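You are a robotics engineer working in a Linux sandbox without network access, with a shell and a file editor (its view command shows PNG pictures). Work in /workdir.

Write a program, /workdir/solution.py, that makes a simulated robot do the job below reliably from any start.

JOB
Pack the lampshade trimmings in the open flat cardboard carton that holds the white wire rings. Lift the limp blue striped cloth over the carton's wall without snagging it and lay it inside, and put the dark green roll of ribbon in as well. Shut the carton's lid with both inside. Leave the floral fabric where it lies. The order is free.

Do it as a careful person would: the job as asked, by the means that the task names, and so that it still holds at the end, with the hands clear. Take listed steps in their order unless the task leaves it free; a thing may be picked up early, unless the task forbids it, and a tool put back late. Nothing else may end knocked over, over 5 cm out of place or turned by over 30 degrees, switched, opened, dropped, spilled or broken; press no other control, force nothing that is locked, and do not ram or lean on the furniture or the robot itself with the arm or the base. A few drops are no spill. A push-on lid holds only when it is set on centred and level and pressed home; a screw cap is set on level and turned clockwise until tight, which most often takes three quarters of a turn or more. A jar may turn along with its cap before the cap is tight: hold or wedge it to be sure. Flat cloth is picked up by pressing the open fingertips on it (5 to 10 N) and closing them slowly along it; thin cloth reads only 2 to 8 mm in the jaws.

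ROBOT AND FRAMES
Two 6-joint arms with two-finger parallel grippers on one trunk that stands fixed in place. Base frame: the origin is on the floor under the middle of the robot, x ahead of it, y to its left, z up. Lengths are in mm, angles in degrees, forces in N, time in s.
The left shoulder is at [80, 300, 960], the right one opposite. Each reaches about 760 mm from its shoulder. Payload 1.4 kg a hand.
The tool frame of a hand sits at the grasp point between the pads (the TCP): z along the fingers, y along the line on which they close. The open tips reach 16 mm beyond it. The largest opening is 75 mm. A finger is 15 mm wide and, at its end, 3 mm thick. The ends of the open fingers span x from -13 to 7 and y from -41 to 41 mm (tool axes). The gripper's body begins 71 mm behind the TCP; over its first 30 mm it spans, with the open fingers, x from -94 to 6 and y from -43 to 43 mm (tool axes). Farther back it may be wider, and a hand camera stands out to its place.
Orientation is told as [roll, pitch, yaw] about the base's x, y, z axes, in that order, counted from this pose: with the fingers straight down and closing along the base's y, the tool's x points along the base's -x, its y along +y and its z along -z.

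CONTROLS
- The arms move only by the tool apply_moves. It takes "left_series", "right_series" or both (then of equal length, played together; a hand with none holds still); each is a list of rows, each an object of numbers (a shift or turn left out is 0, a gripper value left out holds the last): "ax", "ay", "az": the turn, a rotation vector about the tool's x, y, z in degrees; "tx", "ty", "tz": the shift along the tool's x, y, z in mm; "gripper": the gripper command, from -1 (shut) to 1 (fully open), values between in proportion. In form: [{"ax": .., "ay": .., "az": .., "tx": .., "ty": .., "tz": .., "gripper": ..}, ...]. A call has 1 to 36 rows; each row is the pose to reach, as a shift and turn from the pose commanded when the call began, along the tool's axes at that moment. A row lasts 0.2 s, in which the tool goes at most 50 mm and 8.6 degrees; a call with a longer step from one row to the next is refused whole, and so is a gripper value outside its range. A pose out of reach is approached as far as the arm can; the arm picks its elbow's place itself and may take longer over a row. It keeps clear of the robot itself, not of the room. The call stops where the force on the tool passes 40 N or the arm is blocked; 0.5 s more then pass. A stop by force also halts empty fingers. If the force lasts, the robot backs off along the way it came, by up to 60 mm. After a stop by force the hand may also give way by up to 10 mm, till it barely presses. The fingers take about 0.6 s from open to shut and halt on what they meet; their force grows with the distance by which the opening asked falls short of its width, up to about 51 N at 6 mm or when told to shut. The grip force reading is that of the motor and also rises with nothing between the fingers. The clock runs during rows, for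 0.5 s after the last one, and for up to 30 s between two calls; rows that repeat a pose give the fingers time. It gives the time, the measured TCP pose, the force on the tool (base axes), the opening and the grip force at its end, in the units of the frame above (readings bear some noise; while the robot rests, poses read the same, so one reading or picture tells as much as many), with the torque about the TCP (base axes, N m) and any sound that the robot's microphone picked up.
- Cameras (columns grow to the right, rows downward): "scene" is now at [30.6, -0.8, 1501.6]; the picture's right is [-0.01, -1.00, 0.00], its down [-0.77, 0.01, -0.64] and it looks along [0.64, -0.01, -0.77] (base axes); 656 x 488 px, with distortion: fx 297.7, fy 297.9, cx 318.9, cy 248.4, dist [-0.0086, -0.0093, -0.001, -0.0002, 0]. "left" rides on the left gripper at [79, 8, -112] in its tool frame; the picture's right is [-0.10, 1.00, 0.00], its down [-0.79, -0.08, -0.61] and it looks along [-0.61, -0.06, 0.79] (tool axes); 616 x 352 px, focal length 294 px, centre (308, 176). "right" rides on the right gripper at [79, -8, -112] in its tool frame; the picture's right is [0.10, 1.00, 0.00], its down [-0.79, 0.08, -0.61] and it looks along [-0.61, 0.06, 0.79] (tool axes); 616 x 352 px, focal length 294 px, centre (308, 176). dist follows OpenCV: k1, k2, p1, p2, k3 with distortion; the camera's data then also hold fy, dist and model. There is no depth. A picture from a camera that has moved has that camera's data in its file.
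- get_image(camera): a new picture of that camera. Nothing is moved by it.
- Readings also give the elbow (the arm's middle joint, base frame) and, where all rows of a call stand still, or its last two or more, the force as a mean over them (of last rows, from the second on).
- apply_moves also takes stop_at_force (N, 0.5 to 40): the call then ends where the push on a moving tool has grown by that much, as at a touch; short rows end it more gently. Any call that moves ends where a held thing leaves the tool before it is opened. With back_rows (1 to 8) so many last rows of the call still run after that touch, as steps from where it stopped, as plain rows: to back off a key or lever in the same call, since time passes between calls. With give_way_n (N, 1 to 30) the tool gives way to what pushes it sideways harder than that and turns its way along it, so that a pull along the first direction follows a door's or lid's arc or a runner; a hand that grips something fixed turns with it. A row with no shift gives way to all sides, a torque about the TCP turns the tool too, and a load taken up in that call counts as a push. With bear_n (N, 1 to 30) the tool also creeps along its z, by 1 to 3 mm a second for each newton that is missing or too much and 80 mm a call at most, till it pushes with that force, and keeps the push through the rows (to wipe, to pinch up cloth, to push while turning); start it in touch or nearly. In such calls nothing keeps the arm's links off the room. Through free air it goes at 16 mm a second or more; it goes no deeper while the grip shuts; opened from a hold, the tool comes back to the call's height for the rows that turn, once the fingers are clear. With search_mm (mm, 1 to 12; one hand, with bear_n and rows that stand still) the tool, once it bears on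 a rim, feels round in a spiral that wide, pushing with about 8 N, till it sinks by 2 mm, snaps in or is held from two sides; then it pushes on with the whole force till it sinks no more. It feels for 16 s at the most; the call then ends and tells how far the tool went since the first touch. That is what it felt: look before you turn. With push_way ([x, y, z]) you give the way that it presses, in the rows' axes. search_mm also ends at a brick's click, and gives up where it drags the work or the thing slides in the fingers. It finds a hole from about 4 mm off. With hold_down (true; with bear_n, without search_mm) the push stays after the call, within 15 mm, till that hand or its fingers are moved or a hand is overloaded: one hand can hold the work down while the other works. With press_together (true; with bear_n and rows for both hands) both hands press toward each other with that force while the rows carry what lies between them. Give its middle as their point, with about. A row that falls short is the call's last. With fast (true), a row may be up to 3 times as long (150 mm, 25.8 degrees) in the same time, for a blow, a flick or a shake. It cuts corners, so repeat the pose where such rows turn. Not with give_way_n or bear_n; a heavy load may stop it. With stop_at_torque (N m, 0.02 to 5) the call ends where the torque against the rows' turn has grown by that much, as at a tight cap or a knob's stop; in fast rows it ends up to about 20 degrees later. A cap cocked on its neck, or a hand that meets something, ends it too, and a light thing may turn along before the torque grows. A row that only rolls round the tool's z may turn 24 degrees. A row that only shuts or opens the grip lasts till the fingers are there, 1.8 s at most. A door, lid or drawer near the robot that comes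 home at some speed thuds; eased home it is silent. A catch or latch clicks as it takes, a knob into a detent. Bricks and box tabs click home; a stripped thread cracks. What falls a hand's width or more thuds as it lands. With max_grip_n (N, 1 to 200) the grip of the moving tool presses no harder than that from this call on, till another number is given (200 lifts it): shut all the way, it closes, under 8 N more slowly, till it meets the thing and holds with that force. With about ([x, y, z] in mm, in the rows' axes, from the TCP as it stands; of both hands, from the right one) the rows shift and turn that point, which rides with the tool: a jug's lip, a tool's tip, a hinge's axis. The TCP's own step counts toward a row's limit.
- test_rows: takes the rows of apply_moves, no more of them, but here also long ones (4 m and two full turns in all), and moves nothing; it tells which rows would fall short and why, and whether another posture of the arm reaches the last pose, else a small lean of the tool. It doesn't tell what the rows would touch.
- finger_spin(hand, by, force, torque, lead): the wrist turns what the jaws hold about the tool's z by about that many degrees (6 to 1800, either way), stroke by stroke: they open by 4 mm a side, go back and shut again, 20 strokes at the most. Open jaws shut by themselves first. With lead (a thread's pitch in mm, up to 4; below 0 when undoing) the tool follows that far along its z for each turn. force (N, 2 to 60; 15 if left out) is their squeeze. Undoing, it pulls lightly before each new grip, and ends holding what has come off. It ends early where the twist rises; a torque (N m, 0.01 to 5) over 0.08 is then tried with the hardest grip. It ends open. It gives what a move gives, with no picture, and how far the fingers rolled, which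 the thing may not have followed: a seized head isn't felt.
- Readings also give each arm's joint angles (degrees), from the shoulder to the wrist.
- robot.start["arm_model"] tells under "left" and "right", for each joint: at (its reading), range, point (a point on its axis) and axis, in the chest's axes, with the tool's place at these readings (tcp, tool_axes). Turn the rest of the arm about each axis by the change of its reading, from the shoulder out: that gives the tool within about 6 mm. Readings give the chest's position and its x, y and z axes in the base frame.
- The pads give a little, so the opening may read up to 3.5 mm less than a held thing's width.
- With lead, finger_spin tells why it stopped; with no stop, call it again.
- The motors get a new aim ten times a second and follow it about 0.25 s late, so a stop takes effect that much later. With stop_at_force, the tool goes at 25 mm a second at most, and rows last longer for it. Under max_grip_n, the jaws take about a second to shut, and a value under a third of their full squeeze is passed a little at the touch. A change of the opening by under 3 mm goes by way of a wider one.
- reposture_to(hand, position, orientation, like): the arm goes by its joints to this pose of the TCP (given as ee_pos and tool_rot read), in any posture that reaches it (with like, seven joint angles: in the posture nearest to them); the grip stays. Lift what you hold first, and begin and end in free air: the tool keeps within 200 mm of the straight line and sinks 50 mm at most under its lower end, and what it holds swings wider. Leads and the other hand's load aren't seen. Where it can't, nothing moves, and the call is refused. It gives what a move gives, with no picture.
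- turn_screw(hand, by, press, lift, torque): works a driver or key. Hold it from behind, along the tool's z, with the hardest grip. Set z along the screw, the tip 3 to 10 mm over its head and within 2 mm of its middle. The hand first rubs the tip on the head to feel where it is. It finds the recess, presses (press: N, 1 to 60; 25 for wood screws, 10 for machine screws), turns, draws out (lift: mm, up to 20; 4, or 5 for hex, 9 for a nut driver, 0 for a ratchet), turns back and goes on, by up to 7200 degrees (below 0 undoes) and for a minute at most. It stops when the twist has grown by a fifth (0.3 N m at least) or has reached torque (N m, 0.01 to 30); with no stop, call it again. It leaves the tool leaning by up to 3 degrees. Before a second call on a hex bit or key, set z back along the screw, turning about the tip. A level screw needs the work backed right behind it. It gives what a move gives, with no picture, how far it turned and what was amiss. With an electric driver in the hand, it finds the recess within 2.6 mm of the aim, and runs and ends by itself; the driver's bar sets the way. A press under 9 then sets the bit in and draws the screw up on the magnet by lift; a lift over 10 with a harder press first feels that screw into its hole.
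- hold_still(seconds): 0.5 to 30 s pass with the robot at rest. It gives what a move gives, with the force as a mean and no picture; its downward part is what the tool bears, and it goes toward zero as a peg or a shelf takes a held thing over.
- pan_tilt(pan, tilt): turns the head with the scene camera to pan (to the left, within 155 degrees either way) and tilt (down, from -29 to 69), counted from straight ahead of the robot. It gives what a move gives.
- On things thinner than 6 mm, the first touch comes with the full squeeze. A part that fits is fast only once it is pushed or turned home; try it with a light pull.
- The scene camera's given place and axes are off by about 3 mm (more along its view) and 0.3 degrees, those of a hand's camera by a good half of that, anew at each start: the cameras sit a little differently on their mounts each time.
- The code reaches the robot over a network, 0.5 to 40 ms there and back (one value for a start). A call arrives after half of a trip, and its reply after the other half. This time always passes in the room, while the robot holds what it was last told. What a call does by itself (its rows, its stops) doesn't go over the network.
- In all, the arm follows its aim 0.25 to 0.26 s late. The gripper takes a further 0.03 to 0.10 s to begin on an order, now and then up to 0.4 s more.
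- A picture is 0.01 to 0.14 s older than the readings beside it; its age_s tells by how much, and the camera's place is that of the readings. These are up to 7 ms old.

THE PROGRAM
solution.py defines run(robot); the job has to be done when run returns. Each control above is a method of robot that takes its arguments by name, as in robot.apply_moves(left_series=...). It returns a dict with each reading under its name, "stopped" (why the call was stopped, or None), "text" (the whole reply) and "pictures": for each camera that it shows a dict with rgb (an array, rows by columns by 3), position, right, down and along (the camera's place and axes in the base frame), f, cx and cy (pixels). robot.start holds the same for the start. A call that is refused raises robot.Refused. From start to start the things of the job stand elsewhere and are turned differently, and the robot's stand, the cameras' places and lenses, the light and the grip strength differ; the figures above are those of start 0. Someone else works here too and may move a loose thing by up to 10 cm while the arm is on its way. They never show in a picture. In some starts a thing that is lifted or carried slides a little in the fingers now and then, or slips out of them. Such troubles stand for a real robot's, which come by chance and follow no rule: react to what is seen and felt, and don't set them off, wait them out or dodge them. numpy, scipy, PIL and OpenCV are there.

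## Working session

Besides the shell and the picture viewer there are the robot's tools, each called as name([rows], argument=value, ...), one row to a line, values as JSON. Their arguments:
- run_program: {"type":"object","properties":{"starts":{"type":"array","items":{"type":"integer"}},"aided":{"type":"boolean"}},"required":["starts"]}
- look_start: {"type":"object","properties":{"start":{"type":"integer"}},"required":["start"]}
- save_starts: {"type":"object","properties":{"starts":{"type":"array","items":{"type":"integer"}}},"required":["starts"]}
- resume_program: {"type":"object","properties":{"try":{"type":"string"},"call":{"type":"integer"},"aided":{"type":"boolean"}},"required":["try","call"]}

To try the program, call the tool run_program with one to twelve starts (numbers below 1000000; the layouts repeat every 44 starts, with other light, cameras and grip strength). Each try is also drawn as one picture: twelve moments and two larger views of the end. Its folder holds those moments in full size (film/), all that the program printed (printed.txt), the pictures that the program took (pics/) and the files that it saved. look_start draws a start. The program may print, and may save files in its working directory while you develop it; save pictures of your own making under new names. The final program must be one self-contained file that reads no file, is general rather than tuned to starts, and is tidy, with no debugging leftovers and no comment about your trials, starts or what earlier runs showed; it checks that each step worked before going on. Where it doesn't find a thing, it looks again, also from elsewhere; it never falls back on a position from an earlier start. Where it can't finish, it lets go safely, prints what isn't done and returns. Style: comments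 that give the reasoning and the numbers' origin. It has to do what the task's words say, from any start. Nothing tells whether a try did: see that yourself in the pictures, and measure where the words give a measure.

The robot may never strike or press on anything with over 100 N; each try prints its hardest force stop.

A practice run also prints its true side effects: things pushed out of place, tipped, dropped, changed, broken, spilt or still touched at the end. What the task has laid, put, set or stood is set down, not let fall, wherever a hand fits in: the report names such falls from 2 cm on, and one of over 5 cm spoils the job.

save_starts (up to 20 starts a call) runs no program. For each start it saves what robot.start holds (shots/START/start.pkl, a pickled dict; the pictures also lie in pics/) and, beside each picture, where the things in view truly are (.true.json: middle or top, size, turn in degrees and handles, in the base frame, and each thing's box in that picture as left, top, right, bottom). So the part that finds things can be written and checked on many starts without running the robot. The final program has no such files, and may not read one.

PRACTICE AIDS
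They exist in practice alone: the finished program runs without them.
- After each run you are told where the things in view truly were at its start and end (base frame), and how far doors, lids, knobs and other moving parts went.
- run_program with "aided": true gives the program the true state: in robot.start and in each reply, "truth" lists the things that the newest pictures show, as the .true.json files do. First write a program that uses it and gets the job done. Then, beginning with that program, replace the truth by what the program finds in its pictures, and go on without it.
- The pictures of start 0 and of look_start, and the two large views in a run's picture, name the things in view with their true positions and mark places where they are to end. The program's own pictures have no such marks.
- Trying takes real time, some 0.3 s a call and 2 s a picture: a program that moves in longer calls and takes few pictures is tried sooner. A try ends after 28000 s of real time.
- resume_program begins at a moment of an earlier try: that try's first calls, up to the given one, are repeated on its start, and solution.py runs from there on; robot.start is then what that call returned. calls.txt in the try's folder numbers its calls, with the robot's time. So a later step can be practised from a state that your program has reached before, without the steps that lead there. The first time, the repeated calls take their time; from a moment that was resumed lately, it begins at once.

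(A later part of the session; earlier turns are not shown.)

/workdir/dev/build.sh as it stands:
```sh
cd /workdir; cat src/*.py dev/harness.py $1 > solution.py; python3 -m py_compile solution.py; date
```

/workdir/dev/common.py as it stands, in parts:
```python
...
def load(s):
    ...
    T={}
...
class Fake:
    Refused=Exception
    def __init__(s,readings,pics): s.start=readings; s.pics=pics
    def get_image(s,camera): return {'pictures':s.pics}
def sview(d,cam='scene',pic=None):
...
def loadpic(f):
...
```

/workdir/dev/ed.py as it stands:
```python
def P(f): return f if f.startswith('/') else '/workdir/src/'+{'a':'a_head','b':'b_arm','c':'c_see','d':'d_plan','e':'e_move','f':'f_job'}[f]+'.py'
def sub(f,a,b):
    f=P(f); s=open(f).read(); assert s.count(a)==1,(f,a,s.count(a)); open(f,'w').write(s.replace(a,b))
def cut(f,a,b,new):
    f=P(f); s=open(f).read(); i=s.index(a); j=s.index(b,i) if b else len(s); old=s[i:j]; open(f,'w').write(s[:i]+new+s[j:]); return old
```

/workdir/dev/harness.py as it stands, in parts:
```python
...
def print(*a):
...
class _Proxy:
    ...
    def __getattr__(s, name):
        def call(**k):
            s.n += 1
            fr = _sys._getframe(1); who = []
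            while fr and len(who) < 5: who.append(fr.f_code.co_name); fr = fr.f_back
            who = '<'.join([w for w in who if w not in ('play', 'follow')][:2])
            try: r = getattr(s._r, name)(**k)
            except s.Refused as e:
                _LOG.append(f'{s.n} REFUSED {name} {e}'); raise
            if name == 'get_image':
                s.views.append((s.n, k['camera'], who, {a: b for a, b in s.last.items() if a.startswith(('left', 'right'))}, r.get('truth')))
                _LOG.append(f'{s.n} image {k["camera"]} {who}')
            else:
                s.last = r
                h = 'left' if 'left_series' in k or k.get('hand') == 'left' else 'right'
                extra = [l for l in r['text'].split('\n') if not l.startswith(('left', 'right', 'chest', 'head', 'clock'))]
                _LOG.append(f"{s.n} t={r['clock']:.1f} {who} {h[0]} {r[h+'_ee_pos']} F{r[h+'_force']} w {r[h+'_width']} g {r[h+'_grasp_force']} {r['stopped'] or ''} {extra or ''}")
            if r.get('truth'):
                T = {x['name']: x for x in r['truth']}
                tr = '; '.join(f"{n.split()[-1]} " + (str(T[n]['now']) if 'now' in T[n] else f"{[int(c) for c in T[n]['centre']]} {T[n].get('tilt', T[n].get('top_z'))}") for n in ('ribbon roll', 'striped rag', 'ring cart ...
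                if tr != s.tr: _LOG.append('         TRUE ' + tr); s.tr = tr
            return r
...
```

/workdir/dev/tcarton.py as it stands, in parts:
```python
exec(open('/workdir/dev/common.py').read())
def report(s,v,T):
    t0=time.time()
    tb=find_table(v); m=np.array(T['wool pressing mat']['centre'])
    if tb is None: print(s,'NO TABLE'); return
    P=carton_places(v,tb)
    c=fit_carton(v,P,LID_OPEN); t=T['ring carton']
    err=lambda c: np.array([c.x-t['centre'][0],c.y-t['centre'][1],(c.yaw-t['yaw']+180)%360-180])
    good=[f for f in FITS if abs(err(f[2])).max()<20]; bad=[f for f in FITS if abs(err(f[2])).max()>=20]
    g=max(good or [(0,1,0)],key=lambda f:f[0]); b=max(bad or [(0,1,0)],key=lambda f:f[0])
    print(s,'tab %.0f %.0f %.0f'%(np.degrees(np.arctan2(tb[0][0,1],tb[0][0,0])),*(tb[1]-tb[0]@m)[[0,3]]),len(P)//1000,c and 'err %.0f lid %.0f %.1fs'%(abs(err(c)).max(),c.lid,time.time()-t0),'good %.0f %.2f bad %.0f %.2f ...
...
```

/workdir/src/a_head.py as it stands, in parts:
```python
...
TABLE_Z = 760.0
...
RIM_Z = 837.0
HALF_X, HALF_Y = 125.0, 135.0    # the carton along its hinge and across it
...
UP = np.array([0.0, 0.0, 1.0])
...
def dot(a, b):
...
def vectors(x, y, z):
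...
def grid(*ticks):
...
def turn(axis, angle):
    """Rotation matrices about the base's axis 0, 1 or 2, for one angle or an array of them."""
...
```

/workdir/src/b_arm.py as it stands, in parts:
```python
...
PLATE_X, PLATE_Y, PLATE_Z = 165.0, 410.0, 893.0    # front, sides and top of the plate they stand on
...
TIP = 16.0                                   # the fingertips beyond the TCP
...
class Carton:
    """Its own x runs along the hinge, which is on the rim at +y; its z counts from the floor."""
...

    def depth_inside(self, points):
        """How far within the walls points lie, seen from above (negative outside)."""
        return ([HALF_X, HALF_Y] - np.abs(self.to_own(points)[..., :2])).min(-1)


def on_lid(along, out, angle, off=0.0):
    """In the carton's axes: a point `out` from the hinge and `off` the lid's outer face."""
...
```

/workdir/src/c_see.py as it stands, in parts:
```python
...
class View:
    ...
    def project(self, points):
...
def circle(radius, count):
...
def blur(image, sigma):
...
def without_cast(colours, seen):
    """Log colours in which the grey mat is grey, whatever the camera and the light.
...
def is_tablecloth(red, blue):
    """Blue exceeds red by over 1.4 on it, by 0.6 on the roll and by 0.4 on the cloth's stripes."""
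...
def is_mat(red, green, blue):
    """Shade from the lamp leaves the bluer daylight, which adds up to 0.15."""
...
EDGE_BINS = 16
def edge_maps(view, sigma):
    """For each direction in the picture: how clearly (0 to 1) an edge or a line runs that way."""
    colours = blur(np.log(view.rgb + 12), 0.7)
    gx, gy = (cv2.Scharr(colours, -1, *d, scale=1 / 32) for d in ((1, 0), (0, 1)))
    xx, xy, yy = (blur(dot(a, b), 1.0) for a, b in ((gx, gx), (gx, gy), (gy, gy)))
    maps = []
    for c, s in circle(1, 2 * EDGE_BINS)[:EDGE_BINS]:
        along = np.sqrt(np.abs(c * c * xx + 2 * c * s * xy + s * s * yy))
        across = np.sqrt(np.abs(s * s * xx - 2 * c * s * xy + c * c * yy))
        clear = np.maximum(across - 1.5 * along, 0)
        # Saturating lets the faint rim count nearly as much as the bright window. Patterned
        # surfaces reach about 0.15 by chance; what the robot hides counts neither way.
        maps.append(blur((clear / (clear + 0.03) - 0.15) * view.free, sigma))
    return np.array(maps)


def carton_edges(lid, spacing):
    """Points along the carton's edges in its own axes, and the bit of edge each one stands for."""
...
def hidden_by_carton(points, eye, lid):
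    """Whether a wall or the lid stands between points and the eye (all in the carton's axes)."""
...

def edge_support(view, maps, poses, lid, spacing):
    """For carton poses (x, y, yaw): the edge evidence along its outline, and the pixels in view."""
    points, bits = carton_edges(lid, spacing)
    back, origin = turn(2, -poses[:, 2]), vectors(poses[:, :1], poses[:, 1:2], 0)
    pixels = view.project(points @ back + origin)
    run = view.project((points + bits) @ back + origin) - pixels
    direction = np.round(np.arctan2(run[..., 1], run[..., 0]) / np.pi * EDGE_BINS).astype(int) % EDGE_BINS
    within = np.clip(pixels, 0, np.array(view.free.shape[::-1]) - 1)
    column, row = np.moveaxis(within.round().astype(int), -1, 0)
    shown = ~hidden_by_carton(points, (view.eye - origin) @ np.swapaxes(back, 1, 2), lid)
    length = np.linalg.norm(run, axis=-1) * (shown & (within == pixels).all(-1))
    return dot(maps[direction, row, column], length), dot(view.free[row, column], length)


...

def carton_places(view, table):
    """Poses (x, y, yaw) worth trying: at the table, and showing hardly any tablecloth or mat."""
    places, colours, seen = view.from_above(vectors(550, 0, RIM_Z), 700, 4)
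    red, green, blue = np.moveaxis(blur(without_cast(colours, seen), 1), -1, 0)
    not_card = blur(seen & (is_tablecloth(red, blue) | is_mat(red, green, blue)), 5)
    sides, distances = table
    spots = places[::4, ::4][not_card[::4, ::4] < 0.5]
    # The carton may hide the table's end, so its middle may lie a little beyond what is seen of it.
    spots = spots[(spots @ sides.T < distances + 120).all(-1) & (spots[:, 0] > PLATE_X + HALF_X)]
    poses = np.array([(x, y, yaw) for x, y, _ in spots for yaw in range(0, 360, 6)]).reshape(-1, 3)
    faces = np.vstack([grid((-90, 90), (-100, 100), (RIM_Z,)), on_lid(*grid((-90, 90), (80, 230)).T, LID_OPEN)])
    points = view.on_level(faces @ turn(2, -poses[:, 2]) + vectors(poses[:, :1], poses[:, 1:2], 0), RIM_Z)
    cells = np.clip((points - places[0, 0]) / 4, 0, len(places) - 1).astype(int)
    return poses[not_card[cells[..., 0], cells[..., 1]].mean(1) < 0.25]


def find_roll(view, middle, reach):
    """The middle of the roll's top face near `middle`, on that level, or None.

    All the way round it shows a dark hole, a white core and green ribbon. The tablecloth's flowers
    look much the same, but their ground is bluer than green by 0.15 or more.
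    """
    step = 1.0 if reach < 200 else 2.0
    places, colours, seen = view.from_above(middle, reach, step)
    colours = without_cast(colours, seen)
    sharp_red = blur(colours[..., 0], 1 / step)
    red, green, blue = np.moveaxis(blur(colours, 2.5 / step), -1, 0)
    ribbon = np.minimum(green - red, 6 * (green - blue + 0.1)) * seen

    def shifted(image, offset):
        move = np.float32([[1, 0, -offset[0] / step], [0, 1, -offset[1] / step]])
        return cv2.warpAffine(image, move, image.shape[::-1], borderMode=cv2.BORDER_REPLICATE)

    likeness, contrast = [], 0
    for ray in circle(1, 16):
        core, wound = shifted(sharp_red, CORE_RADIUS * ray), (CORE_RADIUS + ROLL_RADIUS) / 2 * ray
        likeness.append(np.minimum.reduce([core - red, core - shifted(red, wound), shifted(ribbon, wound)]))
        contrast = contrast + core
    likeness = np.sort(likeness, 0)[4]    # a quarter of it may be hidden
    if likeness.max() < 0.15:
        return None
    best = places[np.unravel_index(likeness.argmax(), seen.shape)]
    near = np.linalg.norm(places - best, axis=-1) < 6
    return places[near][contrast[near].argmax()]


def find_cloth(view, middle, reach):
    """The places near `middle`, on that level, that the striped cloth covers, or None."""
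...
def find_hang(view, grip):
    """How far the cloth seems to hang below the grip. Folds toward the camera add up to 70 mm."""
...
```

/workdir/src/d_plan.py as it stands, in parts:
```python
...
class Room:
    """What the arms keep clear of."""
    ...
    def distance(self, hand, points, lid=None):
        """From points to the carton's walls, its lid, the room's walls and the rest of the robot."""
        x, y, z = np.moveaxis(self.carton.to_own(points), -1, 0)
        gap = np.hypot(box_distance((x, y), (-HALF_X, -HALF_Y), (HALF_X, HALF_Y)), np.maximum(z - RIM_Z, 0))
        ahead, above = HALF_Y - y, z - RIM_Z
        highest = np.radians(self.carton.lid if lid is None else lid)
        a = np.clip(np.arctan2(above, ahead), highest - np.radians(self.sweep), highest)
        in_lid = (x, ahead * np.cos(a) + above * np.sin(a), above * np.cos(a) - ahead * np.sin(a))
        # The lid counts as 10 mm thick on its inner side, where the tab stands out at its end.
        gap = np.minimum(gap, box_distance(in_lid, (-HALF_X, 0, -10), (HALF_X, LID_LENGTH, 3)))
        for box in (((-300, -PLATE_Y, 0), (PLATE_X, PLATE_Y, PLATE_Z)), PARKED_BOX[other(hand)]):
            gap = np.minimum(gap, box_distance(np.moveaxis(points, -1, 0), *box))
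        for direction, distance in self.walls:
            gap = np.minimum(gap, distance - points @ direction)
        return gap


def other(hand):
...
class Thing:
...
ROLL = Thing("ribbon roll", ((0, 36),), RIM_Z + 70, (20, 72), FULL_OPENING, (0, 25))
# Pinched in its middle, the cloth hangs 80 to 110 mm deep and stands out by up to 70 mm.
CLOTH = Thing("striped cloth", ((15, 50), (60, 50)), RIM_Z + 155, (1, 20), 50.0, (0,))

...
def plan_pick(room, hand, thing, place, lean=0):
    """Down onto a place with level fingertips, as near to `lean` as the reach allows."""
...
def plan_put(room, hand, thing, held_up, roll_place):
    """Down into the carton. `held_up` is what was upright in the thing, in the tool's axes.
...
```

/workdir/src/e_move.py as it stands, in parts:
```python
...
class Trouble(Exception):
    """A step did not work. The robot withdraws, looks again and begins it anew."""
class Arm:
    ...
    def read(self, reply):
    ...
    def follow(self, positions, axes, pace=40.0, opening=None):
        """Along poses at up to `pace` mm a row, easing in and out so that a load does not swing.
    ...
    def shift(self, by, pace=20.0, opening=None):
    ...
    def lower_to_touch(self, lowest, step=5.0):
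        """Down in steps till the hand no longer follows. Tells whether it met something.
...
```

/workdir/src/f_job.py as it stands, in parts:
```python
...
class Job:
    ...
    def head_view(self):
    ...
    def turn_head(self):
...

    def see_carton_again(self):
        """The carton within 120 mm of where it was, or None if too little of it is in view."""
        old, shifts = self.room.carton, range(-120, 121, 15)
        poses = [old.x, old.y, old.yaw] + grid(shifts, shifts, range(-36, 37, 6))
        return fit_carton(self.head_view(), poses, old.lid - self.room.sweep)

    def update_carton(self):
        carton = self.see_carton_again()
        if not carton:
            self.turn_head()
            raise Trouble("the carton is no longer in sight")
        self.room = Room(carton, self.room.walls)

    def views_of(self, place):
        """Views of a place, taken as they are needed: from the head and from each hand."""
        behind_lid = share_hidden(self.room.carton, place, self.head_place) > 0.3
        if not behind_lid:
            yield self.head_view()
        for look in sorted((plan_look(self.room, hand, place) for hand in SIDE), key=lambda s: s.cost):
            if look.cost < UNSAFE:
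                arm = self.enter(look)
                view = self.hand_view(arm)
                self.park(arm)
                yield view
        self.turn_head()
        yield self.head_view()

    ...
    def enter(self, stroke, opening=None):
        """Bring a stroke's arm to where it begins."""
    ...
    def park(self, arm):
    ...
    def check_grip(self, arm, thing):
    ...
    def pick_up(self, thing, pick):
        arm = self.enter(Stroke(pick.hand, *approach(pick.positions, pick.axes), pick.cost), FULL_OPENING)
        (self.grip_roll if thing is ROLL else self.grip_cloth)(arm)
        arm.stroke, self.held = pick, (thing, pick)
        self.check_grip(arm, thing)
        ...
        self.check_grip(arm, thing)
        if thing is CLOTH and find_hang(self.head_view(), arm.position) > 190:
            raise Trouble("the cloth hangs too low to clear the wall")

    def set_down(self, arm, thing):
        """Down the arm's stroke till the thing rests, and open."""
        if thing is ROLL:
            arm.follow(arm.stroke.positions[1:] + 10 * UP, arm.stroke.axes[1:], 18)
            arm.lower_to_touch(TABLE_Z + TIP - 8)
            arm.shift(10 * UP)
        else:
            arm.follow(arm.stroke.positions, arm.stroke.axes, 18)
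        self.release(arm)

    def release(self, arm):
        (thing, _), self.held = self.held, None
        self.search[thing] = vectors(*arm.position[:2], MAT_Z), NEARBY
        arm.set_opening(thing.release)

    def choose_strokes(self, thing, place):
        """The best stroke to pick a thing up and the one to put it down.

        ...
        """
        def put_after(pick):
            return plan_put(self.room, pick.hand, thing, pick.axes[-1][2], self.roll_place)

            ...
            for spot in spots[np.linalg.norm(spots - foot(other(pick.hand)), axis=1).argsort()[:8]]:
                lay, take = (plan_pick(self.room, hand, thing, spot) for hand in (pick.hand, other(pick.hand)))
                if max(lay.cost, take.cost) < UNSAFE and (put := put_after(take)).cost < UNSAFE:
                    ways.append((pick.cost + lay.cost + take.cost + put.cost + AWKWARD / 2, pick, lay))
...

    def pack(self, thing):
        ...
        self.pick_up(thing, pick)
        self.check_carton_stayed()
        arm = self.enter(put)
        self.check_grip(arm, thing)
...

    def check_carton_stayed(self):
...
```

View /workdir/dev/z.jpg

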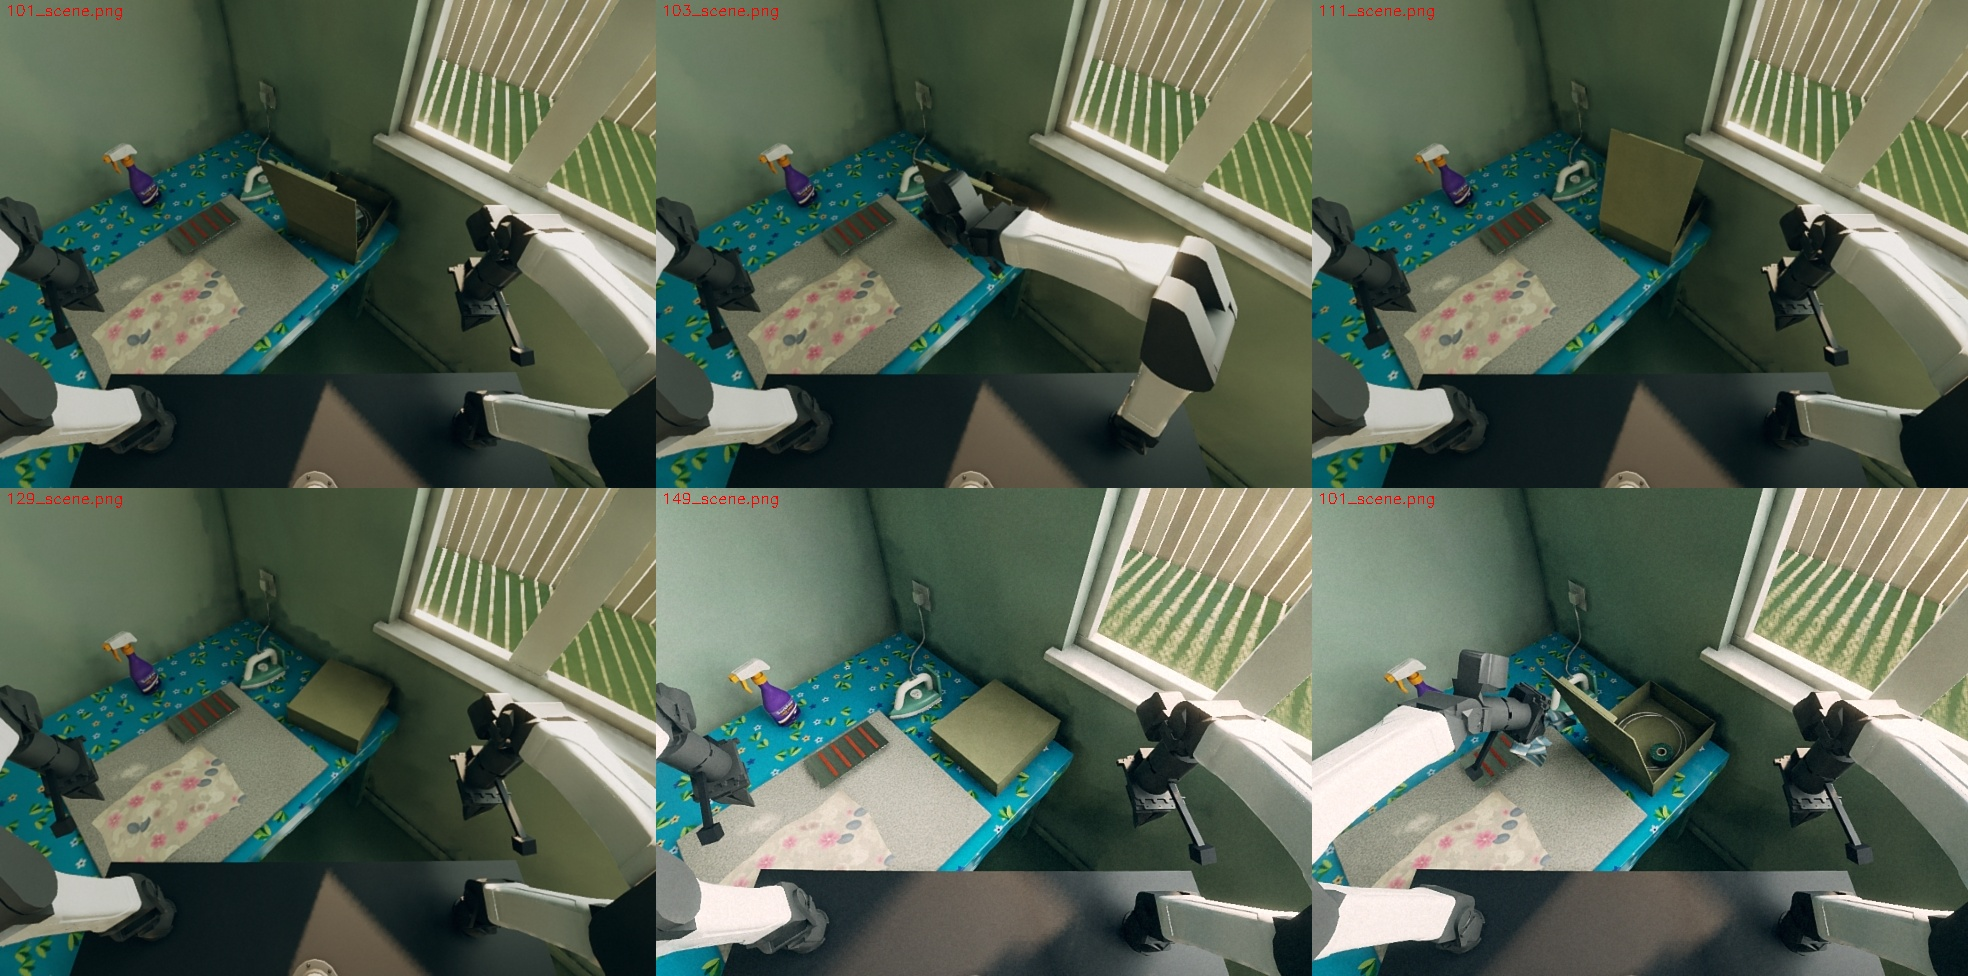

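```bash
cd /workdir/dev; cat >> common.py <<'E'
def runviews(pattern):
    """(run, call no, camera, who, view, truth, readings, file) for each picture of the runs"""
    for r in sorted(glob.glob('/workdir/runs/'+pattern)):
        try: V=pickle.load(open(r+'/views.pkl','rb'))
        except FileNotFoundError: continue
        F=[f for f in sorted(glob.glob(r+'/pics/*.png')) if '/000_' not in f]
        assert len(F)==len(V),r
        T={}
        for (n,cam,who,rd,tr),f in zip(V,F):
            T={**T,**{x['name']:x for x in tr or []}}
            yield r.split('/')[-1].replace('_start','/'),n,cam,who.split('<')[-1],(lambda rd=rd,cam=cam,f=f: sview(rd,cam,loadpic(f))),T,rd,f
E
python3 - <<'E'
from ed import *
sub('/workdir/dev/common.py',"s.start=readings;","s.start={'pictures':{'scene':{'position':[30,0,1500]}},**readings};")
cut('c','def edge_support','def find_roll','''def look_up(view, image, points, poses):
    """An image's values at points of the carton for each pose (x, y, yaw); 0 beyond its borders."""
    pixels = view.project(points @ turn(2, -poses[:, 2]) + vectors(poses[:, :1], poses[:, 1:2], 0))
    within = np.clip(pixels, 0, np.array(image.shape[::-1]) - 1)
    column, row = np.moveaxis(within.round().astype(int), -1, 0)
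    return image[row, column] * (within == pixels).all(-1), pixels, row, column


def edge_support(view, maps, poses, lid, spacing):
    """For each pose of the carton: the edge evidence along its outline, and the pixels in view."""
    points, bits = carton_edges(lid, spacing)
    free, pixels, row, column = look_up(view, view.free, points, poses)
    run = look_up(view, view.free, points + bits, poses)[1] - pixels
    direction = np.round(np.arctan2(run[..., 1], run[..., 0]) / np.pi * EDGE_BINS).astype(int) % EDGE_BINS
    eyes = (view.eye - vectors(poses[:, :1], poses[:, 1:2], 0)) @ turn(2, poses[:, 2])
    length = np.linalg.norm(run, axis=-1) * free * ~hidden_by_carton(points, eyes, lid)
    return dot(maps[direction, row, column], length), length.sum(1)


def carton_faces(lid):
    """Points spread over the carton's box and lid, in its own axes."""
    return np.vstack([grid((-100, 100), (-110, 110), (TABLE_Z + 15, RIM_Z)),
                      on_lid(*grid((-100, 0, 100), (80, 160, 245)).T, lid)])


def fit_carton(view, poses, lid):
    """The carton that fits best near one of the poses and near that lid angle, or None.

    In full view the outline is some 900 pixels long, with a mean evidence of about 0.5. The mat has
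    straight edges too, so a fit loses all its worth where half of it shows mat or tablecloth.
    """
    wide, sharp = edge_maps(view, 2.5), edge_maps(view, 0.8)
    red, green, blue = np.moveaxis(blur(without_cast(np.log(view.rgb + 12), view.free > 0), 1.5), -1, 0)
    not_card = blur((is_tablecloth(red, blue) | is_mat(red, green, blue)) * view.free, 3)

    def rate(maps, poses, angle, spacing):
        evidence, length = edge_support(view, maps, poses, angle, spacing)
        foreign = look_up(view, not_card, carton_faces(angle), poses)[0].mean(1)
        return np.maximum(evidence, 0) * (1 - 2 * foreign) - 0.5 * abs(angle - lid), length

    rough = np.concatenate([rate(wide, part, lid, 35)[0] for part in np.array_split(poses, len(poses) // 2000 + 1)])
    nudges, fits = grid(*[(0, -2, -1, 1, 2)] * 3), []
    for _ in range(6):
        pose, angle = poses[rough.argmax()], lid
        rough[(np.abs(poses - pose) < [35, 35, 12]).all(-1)] = -np.inf
        for maps, step in ((wide, 4), (wide, 0), (sharp, 2), (sharp, 1), (sharp, 1)):
            # 0.4 degrees move a wall's end by 1 mm. The round without a step tries all lid angles.
            trials = pose + (nudges * step * [1, 1, 0.4] if step else nudges[:1])
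            angles = angle + step * np.array([0, -0.5, 0.5]) if step else np.arange(0, 121, 2.5)
            rating = np.array([rate(maps, trials, a, 12) for a in angles])
            i, j = np.unravel_index(rating[:, 0].argmax(), rating[:, 0].shape)
            pose, angle = trials[j], angles[i]
        fits.append((*rating[i, :, j], Carton(*pose, angle)))
    evidence, length, carton = max(fits, key=lambda fit: fit[0])
    return carton if length > 350 and evidence > 0.28 * length else None


def carton_places(table):
    """Poses (x, y, yaw) to try. The carton may hide the table's end, and so lie beyond what is seen."""
    sides, distances = table
    poses = grid(np.arange(PLATE_X + HALF_X, 900, 16), range(-500, 500, 16), range(0, 360, 6))
    return poses[(poses[:, :2] @ sides[:, :2].T < distances + 120).all(1)]


''')
sub('f','carton_places(view, table)','carton_places(table)')
sub('/workdir/dev/tcarton.py','carton_places(v,tb)','carton_places(tb)')
E
cat > trefit.py <<'E'
exec(open('/workdir/dev/common.py').read())
for run,n,cam,who,v,T,rd,f in runviews(sys.argv[1]):
    if cam!='scene' or who not in('see_carton_again','push_lid','transfer','update_carton','check_carton_stayed'): continue
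    v=v(); t=T['ring carton']; lid=T['ring carton lid']['now']
    if (run,round(lid))==globals().get('last') and lid<5: continue
    last=(run,round(lid))
    p=np.array([*t['centre'][:2],t['yaw']]); sh=range(-120,121,15)
    free=look_up(v,v.free,carton_faces(lid),p[None])[0].mean()
    c=fit_carton(v,p+[5,5,2]+grid(sh,sh,range(-36,37,6)),lid)
    err=lambda c: np.array([c.x-p[0],c.y-p[1],(c.yaw-p[2]+180)%360-180,c.lid-lid])
    good=[f for f in FITS if abs(err(f[2])).max()<20]; bad=[f for f in FITS if abs(err(f[2])).max()>=20]
    g=max(good or [(0,1,0)],key=lambda f:f[0]); b=max(bad or [(0,1,0)],key=lambda f:f[0])
    wrong=fit_carton(v,p[None]+[3,3,0],105 if lid<60 else 40) if free>.95 else None
    if len(sys.argv)>2 and c and abs(err(c)).max()<16 and g[0]>1.15*b[0] and (not wrong or abs(wrong.lid-lid)<6): continue
    print(run,n,'free %.2f lid %.0f'%(free,lid),c and err(c).round().astype(int),'good %.0f %.2f bad %.0f'%(g[0],g[0]/g[1],b[0]),wrong and 'unexpected %.0f'%wrong.lid,flush=True)
E
export OMP_NUM_THREADS=1; (python3 trefit.py '009_start[23]*' > /tmp/a.txt 2>&1 & python3 trefit.py '00[89]_start[01]*' x > /tmp/b.txt 2>&1; wait); cat /tmp/a.txt /tmp/b.txt
```

```text
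009/28 7 free 1.00 lid 105 [ 3 12  0  0] good 349 0.48 bad 207 unexpected 106
009/28 27 free 0.18 lid 105 [10 12  1  0] good 145 0.39 bad 121 None
009/28 30 free 0.76 lid 105 [ 4 16  0 -2] good 267 0.49 bad 161 None
009/28 40 free 1.00 lid 105 [ 3 12  0  0] good 347 0.48 bad 246 unexpected 106
009/28 45 free 1.00 lid 105 [ 3 12  0  0] good 347 0.48 bad 244 unexpected 106
009/28 56 free 1.00 lid 105 [ 3 12  0  0] good 354 0.49 bad 234 unexpected 106
009/28 58 free 0.94 lid 105 [ 0 15  0  0] good 320 0.49 bad 224 None
009/28 63 free 1.00 lid 105 [ 3 12  0  0] good 350 0.48 bad 243 unexpected 106
009/28 74 free 0.35 lid 105 [ 9 12  1  1] good 142 0.39 bad 133 None
009/28 76 free 0.88 lid 105 [ 3 12  0  0] good 309 0.49 bad 181 None
009/28 81 free 1.00 lid 105 [ 0 12 -1  0] good 351 0.48 bad 235 unexpected 105
009/28 86 free 1.00 lid 105 [ 2 14 -1  0] good 352 0.49 bad 204 unexpected 105
009/28 88 free 0.18 lid 105 None good 68 0.42 bad 65 None
009/28 91 free 1.00 lid 97 [ 3 14  1  0] good 344 0.51 bad 272 unexpected 96
009/28 93 free 0.06 lid 97 None good 74 0.42 bad 122 None
009/28 96 free 1.00 lid 71 [ 2 13  1 -1] good 402 0.62 bad 340 unexpected 70
009/28 98 free 0.59 lid 71 [ 2 12  0 -1] good 276 0.57 bad 216 None
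009/28 102 free 1.00 lid 44 [ 4 13  1 -1] good 407 0.65 bad 260 unexpected 46
009/28 104 free 0.76 lid 44 [ 2 12  0  0] good 343 0.62 bad 279 None
009/28 113 free 1.00 lid -0 [ 4 12  0  0] good 289 0.62 bad 236 unexpected 112
009/33 7 free 1.00 lid 105 [ 0  0 -1  0] good 523 0.59 bad 235 unexpected 106
009/33 15 free 1.00 lid 105 [ 0  0 -1  0] good 527 0.59 bad 188 unexpected 106
009/33 37 free 0.94 lid 105 [ 0  0 -1  0] good 461 0.60 bad 322 None
009/33 39 free 0.82 lid 105 [ 0  0 -1  0] good 485 0.60 bad 286 None
009/33 48 free 1.00 lid 105 [ 0  0 -1  0] good 519 0.58 bad 341 unexpected 106
009/33 62 free 0.35 lid 105 [-3  0  0 -1] good 242 0.59 bad 150 None
009/33 64 free 0.76 lid 105 [-1  0 -1  0] good 371 0.56 bad 165 None
009/33 73 free 1.00 lid 105 [-2 -1  0  0] good 514 0.58 bad 260 unexpected 106
009/33 75 free 1.00 lid 105 [-1 -1  0  0] good 512 0.57 bad 257 unexpected 106
009/33 87 free 1.00 lid 105 [-3  0  0  0] good 510 0.57 bad 255 unexpected 105
009/33 89 free 0.88 lid 105 [-3  0  0  0] good 468 0.58 bad 298 None
009/33 94 free 1.00 lid 105 [-3  0  0  0] good 519 0.58 bad 257 unexpected 105
009/33 104 free 0.18 lid 105 None good 138 0.55 bad 118 None
009/33 106 free 0.94 lid 105 [-3  0  0  0] good 481 0.57 bad 212 None
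009/33 111 free 1.00 lid 105 [-3 -1  0  0] good 512 0.57 bad 209 unexpected 106
009/33 113 free 1.00 lid 105 [0 0 0 0] good 509 0.57 bad 198 unexpected 106
009/33 115 free 0.82 lid 105 [-3  0  0  0] good 466 0.57 bad 313 None
009/33 119 free 1.00 lid 41 [ 0 -3 -1  2] good 468 0.64 bad 287 unexpected 42
009/33 121 free 0.76 lid 41 [ 1 -1  0  0] good 354 0.62 bad 263 None
009/33 128 free 1.00 lid -0 [ 0 -4 -1  0] good 349 0.64 bad 251 unexpected 112
008/13 25 free 0.29 lid 105 None good 104 0.40 bad 112 None
008/13 28 free 0.47 lid 105 [-16   8  -2  -2] good 266 0.42 bad 197 None
008/13 58 free 0.47 lid 105 [-1  5 -1  0] good 308 0.45 bad 275 None
008/13 82 free 1.00 lid -0 [4 4 0 0] good 360 0.64 bad 259 unexpected 102
009/0 78 free 1.00 lid -0 [2 0 0 0] good 345 0.63 bad 275 unexpected 113
```

```bash
cd /workdir/dev; python3 - <<'E'
from ed import *
sub('c','''surfaces reach about 0.15 by chance; what the robot hides counts neither way.
        maps.append(blur((clear / (clear + 0.03) - 0.15) * view.free, sigma))''','''surfaces reach up to 0.25 by chance; what the robot hides counts neither way.
        maps.append(blur((clear / (clear + 0.03) - 0.25) * view.free, sigma))''')
sub('c','mean evidence of about 0.5','mean evidence of about 0.4')
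sub('c','evidence > 0.28 * length','evidence > 0.2 * length')
E
cat > tthings.py <<'E'
exec(open('/workdir/dev/common.py').read())
tiles=[]
for run,n,cam,who,v,T,rd,f in runviews(sys.argv[1]):
    if who!='pick_up': continue
    v=v(); h='left' if rd['left_width']>1 else 'right'; g=np.array(rd[h+'_ee_pos']); t=T['striped rag']
    pl=find_cloth(v,g-80*UP,220); im=v.rgb[...,::-1].astype(np.uint8).copy()
    im=cv2.resize(im,None,fx=3,fy=3); c=(v.project(g)*3).astype(int)
    if pl is not None:
        m=np.zeros(im.shape[:2],np.uint8)
        for p in (v.project(pl)*3+1).astype(int): cv2.circle(m,tuple(p),3,1,-1)
        cv2.drawContours(im,cv2.findContours(m,0,1)[0],-1,(0,0,255))
    for d in (0,100,200): cv2.circle(im,tuple((v.project(g-d*UP)*3+1).astype(int)),3,(0,255,255),-1)
    im=np.pad(im,((200,200),(200,200),(0,0)))[c[1]+50:c[1]+400,c[0]+25:c[0]+375].copy()
    cv2.putText(im,f"{run} {find_hang(v,g):.0f} true {g[2]-min(p[2] for p in t['own_corners']+t['corners']):.0f}",(5,20),0,.6,(0,0,255),2); tiles.append(im)
while len(tiles)%4: tiles.append(tiles[0]*0)
cv2.imwrite('z.jpg',np.vstack([np.hstack(tiles[i:i+4]) for i in range(0,len(tiles),4)]))
E
python3 tthings.py '009*'
```

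```text
(no output)
```

View /workdir/dev/z.jpg

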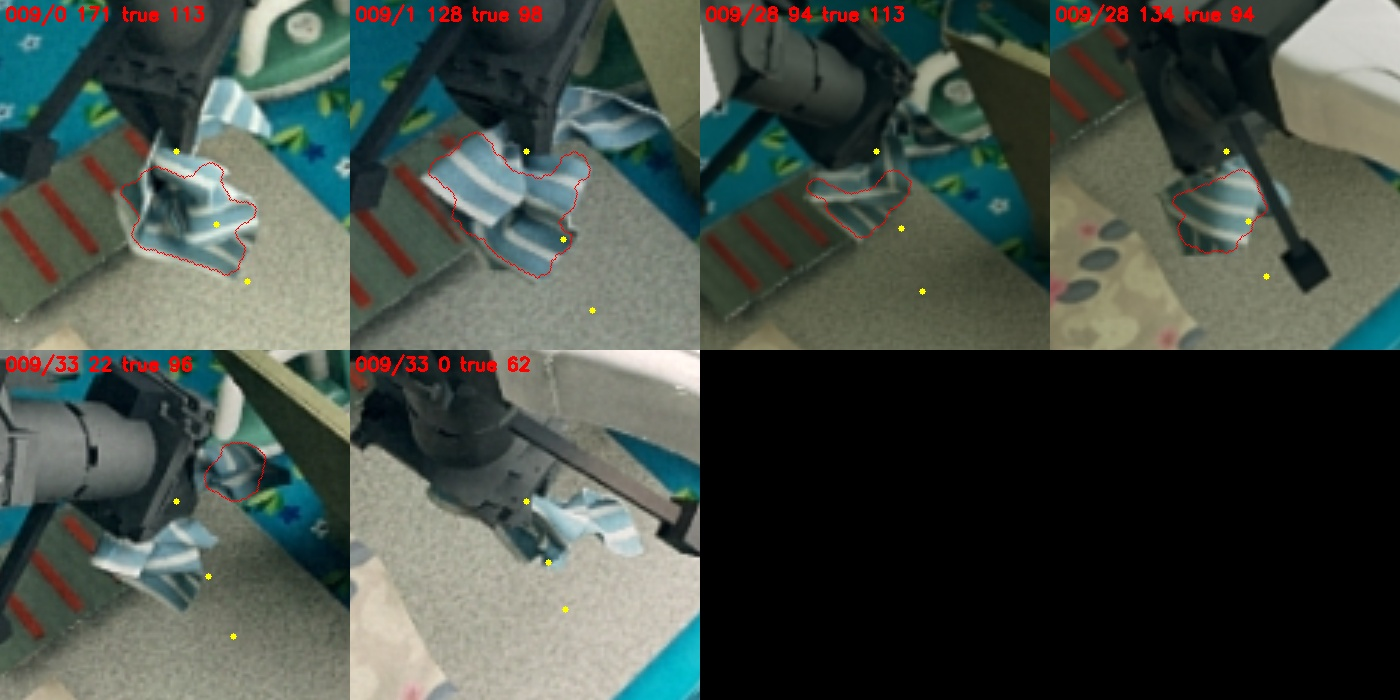

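```bash
cd /workdir/dev; python3 - <<'E'
from ed import *
sub('d','''hangs 80 to 110 mm deep and stands out by up to 70 mm.
CLOTH = Thing("striped cloth", ((15, 50), (60, 50)), RIM_Z + 155,''','''hangs up to 140 mm deep and stands out by some 70 mm.
CLOTH = Thing("striped cloth", ((25, 65), (85, 55)), RIM_Z + 178,''')
sub('f','arm.position) > 190','arm.position) > 215')
sub('c','''def fit_carton(view, poses, lid):''','''def fit_carton(view, poses, lid, last=None):''')
sub('c','''so a fit loses all its worth where half of it shows mat or tablecloth.
''','''so a fit loses all its worth where half of it shows mat or tablecloth. To
    count as moved from where it was `last` seen, the carton has to fit a fifth better elsewhere.
''')
sub('c','''        return np.maximum(evidence, 0) * (1 - 2''','''        if last:
            evidence = evidence * np.where(last.is_near(poses), 1, 0.83)
        return np.maximum(evidence, 0) * (1 - 2''')
sub('b','''    def depth_inside(''','''    def is_near(self, poses):
        """Whether poses (x, y, yaw) differ from its own by no more than two pictures of it may."""
        return (np.abs(np.asarray(poses) - [self.x, self.y, self.yaw]) < [15, 15, 5]).all(-1)

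    def depth_inside(''')
cut('f','    def see_carton_again','    def views_of','''    def see_carton_again(self):
        """The carton within 120 mm of where it was, or None if an arm hides over half of it."""
        view, last, shifts = self.head_view(), self.room.carton, range(-120, 121, 15)
        pose = np.array([[last.x, last.y, last.yaw]])
        if look_up(view, view.free, carton_faces(last.lid), pose)[0].mean() < 0.5:
            return None
        return fit_carton(view, pose + grid(shifts, shifts, range(-36, 37, 6)), last.lid - self.room.sweep, last)

    def update_carton(self):
        carton = self.see_carton_again()
        if not carton:
            self.turn_head()
            raise Trouble("the carton is no longer in sight")
        self.room = Room(carton, self.room.walls)

    def carton_has_moved(self):
        """A glance while an arm is on its way, since someone may shift the carton meanwhile."""
        seen = self.see_carton_again()
        if not seen or self.room.carton.is_near([seen.x, seen.y, seen.yaw]):
            return False
        self.room = Room(seen, self.room.walls)
        return True

''')
cut('f','    def set_down','    def release','''    def set_down(self, arm, thing):
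        """Down the arm's stroke till the thing rests, and open."""
        way = arm.stroke
        if thing is ROLL:
            arm.follow(way.positions[1:] + 10 * UP, way.axes[1:], 18)
            arm.lower_to_touch(TABLE_Z + TIP - 8)
            arm.shift(10 * UP)
        else:
            arm.follow(way.positions, way.axes, 18)
        if arm.position[2] > way.positions[-1, 2] + 40:
            raise Trouble(f"the {thing.name} has met something on its way down")
        self.release(arm)

''')
cut('f','        def put_after(pick)','        picks = ','')
s=open(P('f')).read().replace('put_after(pick)','self.plan_put_after(thing, pick)').replace('put_after(take)','self.plan_put_after(thing, take)'); open(P('f'),'w').write(s)
sub('f','    def choose_strokes','''    def plan_put_after(self, thing, pick):
        return plan_put(self.room, pick.hand, thing, pick.axes[-1][2], self.roll_place)

    def choose_strokes''')
sub('f','''                lay, take = (plan_pick(self.room, hand, thing, spot) for hand in (pick.hand, other(pick.hand)))
''','''                lay = plan_pick(self.room, pick.hand, thing, spot, lean=np.degrees(np.arccos(-pick.axes[-1][2, 2])))
                take = plan_pick(self.room, other(pick.hand), thing, spot)
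''')
cut('f','''        self.check_carton_stayed()
        arm = self.enter(put)''','    # The lid','''        arm = self.enter(self.plan_put_after(thing, pick) if self.carton_has_moved() else put)
        if self.carton_has_moved():
            self.enter(self.plan_put_after(thing, pick))
        self.check_grip(arm, thing)
        self.set_down(arm, thing)
        self.park(arm)
        return False

''')
sub('f','''        self.check_carton_stayed()
''','''        if self.carton_has_moved():
            raise Trouble("the carton has been moved")
''')
sub('/workdir/dev/harness.py',"{T[n].get('tilt', T[n].get('top_z'))}\")","{T[n].get('tilt', T[n].get('top_z'))} {min([p[2] for p in T[n].get('own_corners', []) + T[n].get('corners', [])], default='')}\")")
E
export OMP_NUM_THREADS=1; (python3 tplan.py 4 11 27 28 35 13 20 > /tmp/a.txt 2>&1 & python3 tplan.py 39 32 43 41 5 9 31 > /tmp/b.txt 2>&1; wait); cat /tmp/a.txt /tmp/b.txt;  (python3 tcarton.py $(seq 0 23) > /tmp/a.txt 2>&1 & python3 tcarton.py $(seq 24 47) > /tmp/b.txt 2>&1; wait); cat /tmp/a.txt /tmp/b.txt | awk '$8>10 || $14<0.37 || $13<1.22*$16 || NF<17'; sh build.sh
```

```text
 4 y  44 back 17/17/44 27/27/46 | r  2/28  6/33 r 50 32 40 | l  7/32 40/57 r 99 40 54 | hid 0.1 5 5 | l 0 r 31 31 | l 3 r 70 70
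11 y  42 back 99/78/46 9/9/47 | r  0/ 0  1/ 2 r 40 47 57 | l  5/28  2/28 RELAY r 99 39 46 | hid 0.1 12 3 | l 0 r 34 34 | r 1 r 44 44
27 y  29 back 90/78/45 57/57/47 | r 18/ 9  3/ 4 r 21 14 63 | l  3/20 24/56 r 94 43 59 | hid 0.0 4 3 | l 0 r 30 30 | r 2 r 50 43
28 y  58 back 99/78/45 95/77/47 | r  2/25  7/31 r 35 34 33 | l  3/17  1/17 RELAY r 80 25 60 | hid 0.8 23 5 | r 1 r 30 30 | r 3 r 67 67
35 y  36 back 99/78/46 65/65/46 | r 24/40  2/38 r 21 13 56 | l  4/25  2/25 RELAY r 99 39 53 | hid 0.2 11 3 | l 1 r 41 41 | r 1 r 49 49
13 y 136 back 99/78/45 13/13/46 | r  2/25  3/25 r 35 53 35 | r  7/37  8/33 r 35 45 35 | hid 0.0 7 3 | r 0 r 30 30 | r 2 r 69 69
20 y -46 back 99/78/44 82/77/47 | r  0/ 1  1/ 7 r 79 51 76 | r  7/37  3/24 r 79 99 79 | hid 0.0 7 3 | l 4 r 31 31 | r 3 r 40 40
39 y 139 back 99/78/46 7/7/47 | r  2/25  2/22 r 31 64 31 | r  7/37  4/23 r 31 58 31 | hid 0.0 8 3 | r 0 r 31 31 | r 1 r 68 68
32 y 122 back 99/78/45 48/48/47 | l  2/25 16/40 r 78 40 38 | l  0/ 3 13/48 r 99 69 69 | hid 0.1 5 3 | r 0 r 30 30 | r 1 r 69 69
43 y 137 back 99/78/46 9/9/47 | l  2/25  9/35 r 60 53 48 | l  0/ 3  9/43 r 99 82 82 | hid 0.1 5 5 | r 0 r 38 38 | r 2 r 67 67
41 y -41 back 99/78/44 14/14/47 | r  0/ 0  2/10 r 74 70 75 | l  0/ 5  8/42 r 71 88 39 | hid 0.0 5 4 | l 3 r 36 36 | l 4 r 66 66
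 5 y 133 back 99/78/46 30/30/47 | l  2/25 11/36 r 74 49 43 | l  0/ 3 10/44 r 99 80 80 | hid 0.0 5 4 | r 0 r 29 29 | r 2 r 69 69
 9 y -34 back 99/78/45 44/44/47 | r  0/ 9  1/12 r 63 30 78 | l  0/ 7 11/44 r 61 66 38 | hid 0.0 5 3 | l 2 r 39 39 | r 3 r 39 39
31 y 113 back 99/78/46 54/54/47 | l  3/34  6/33 r 99 30 47 | l  0/ 3 10/43 r 99 68 67 | hid 0.3 5 4 | r 0 r 30 30 | r 1 r 69 69
5 tab 44 579 615 119 err 2 lid 106 4.8s good 299 0.36 bad 205 0.25
8 tab 45 562 606 115 err 3 lid 107 5.0s good 318 0.36 bad 214 0.25
11 tab 45 560 607 122 err 2 lid 106 7.0s good 325 0.36 bad 202 0.25
12 tab 46 537 606 106 err 5 lid 106 5.7s good 346 0.35 bad 159 0.15
17 tab 44 548 587 113 err 11 lid 104 7.5s good 465 0.46 bad 343 0.38
25 tab 46 564 619 119 err 14 lid 106 4.6s good 411 0.41 bad 317 0.39
26 tab 44 564 608 115 err 4 lid 106 4.4s good 305 0.33 bad 172 0.23
28 tab 46 559 601 118 err 13 lid 104 4.4s good 259 0.35 bad 123 0.15
31 tab 44 545 605 119 err 11 lid 106 5.1s good 407 0.41 bad 232 0.24
32 tab 45 546 611 128 err 2 lid 106 5.8s good 263 0.30 bad 142 0.17
42 tab 46 544 580 118 err 5 lid 105 7.8s good 369 0.39 bad 303 0.39
44 tab 44 564 612 109 err 7 lid 106 9.4s good 293 0.33 bad 192 0.27
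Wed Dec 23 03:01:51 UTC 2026
```

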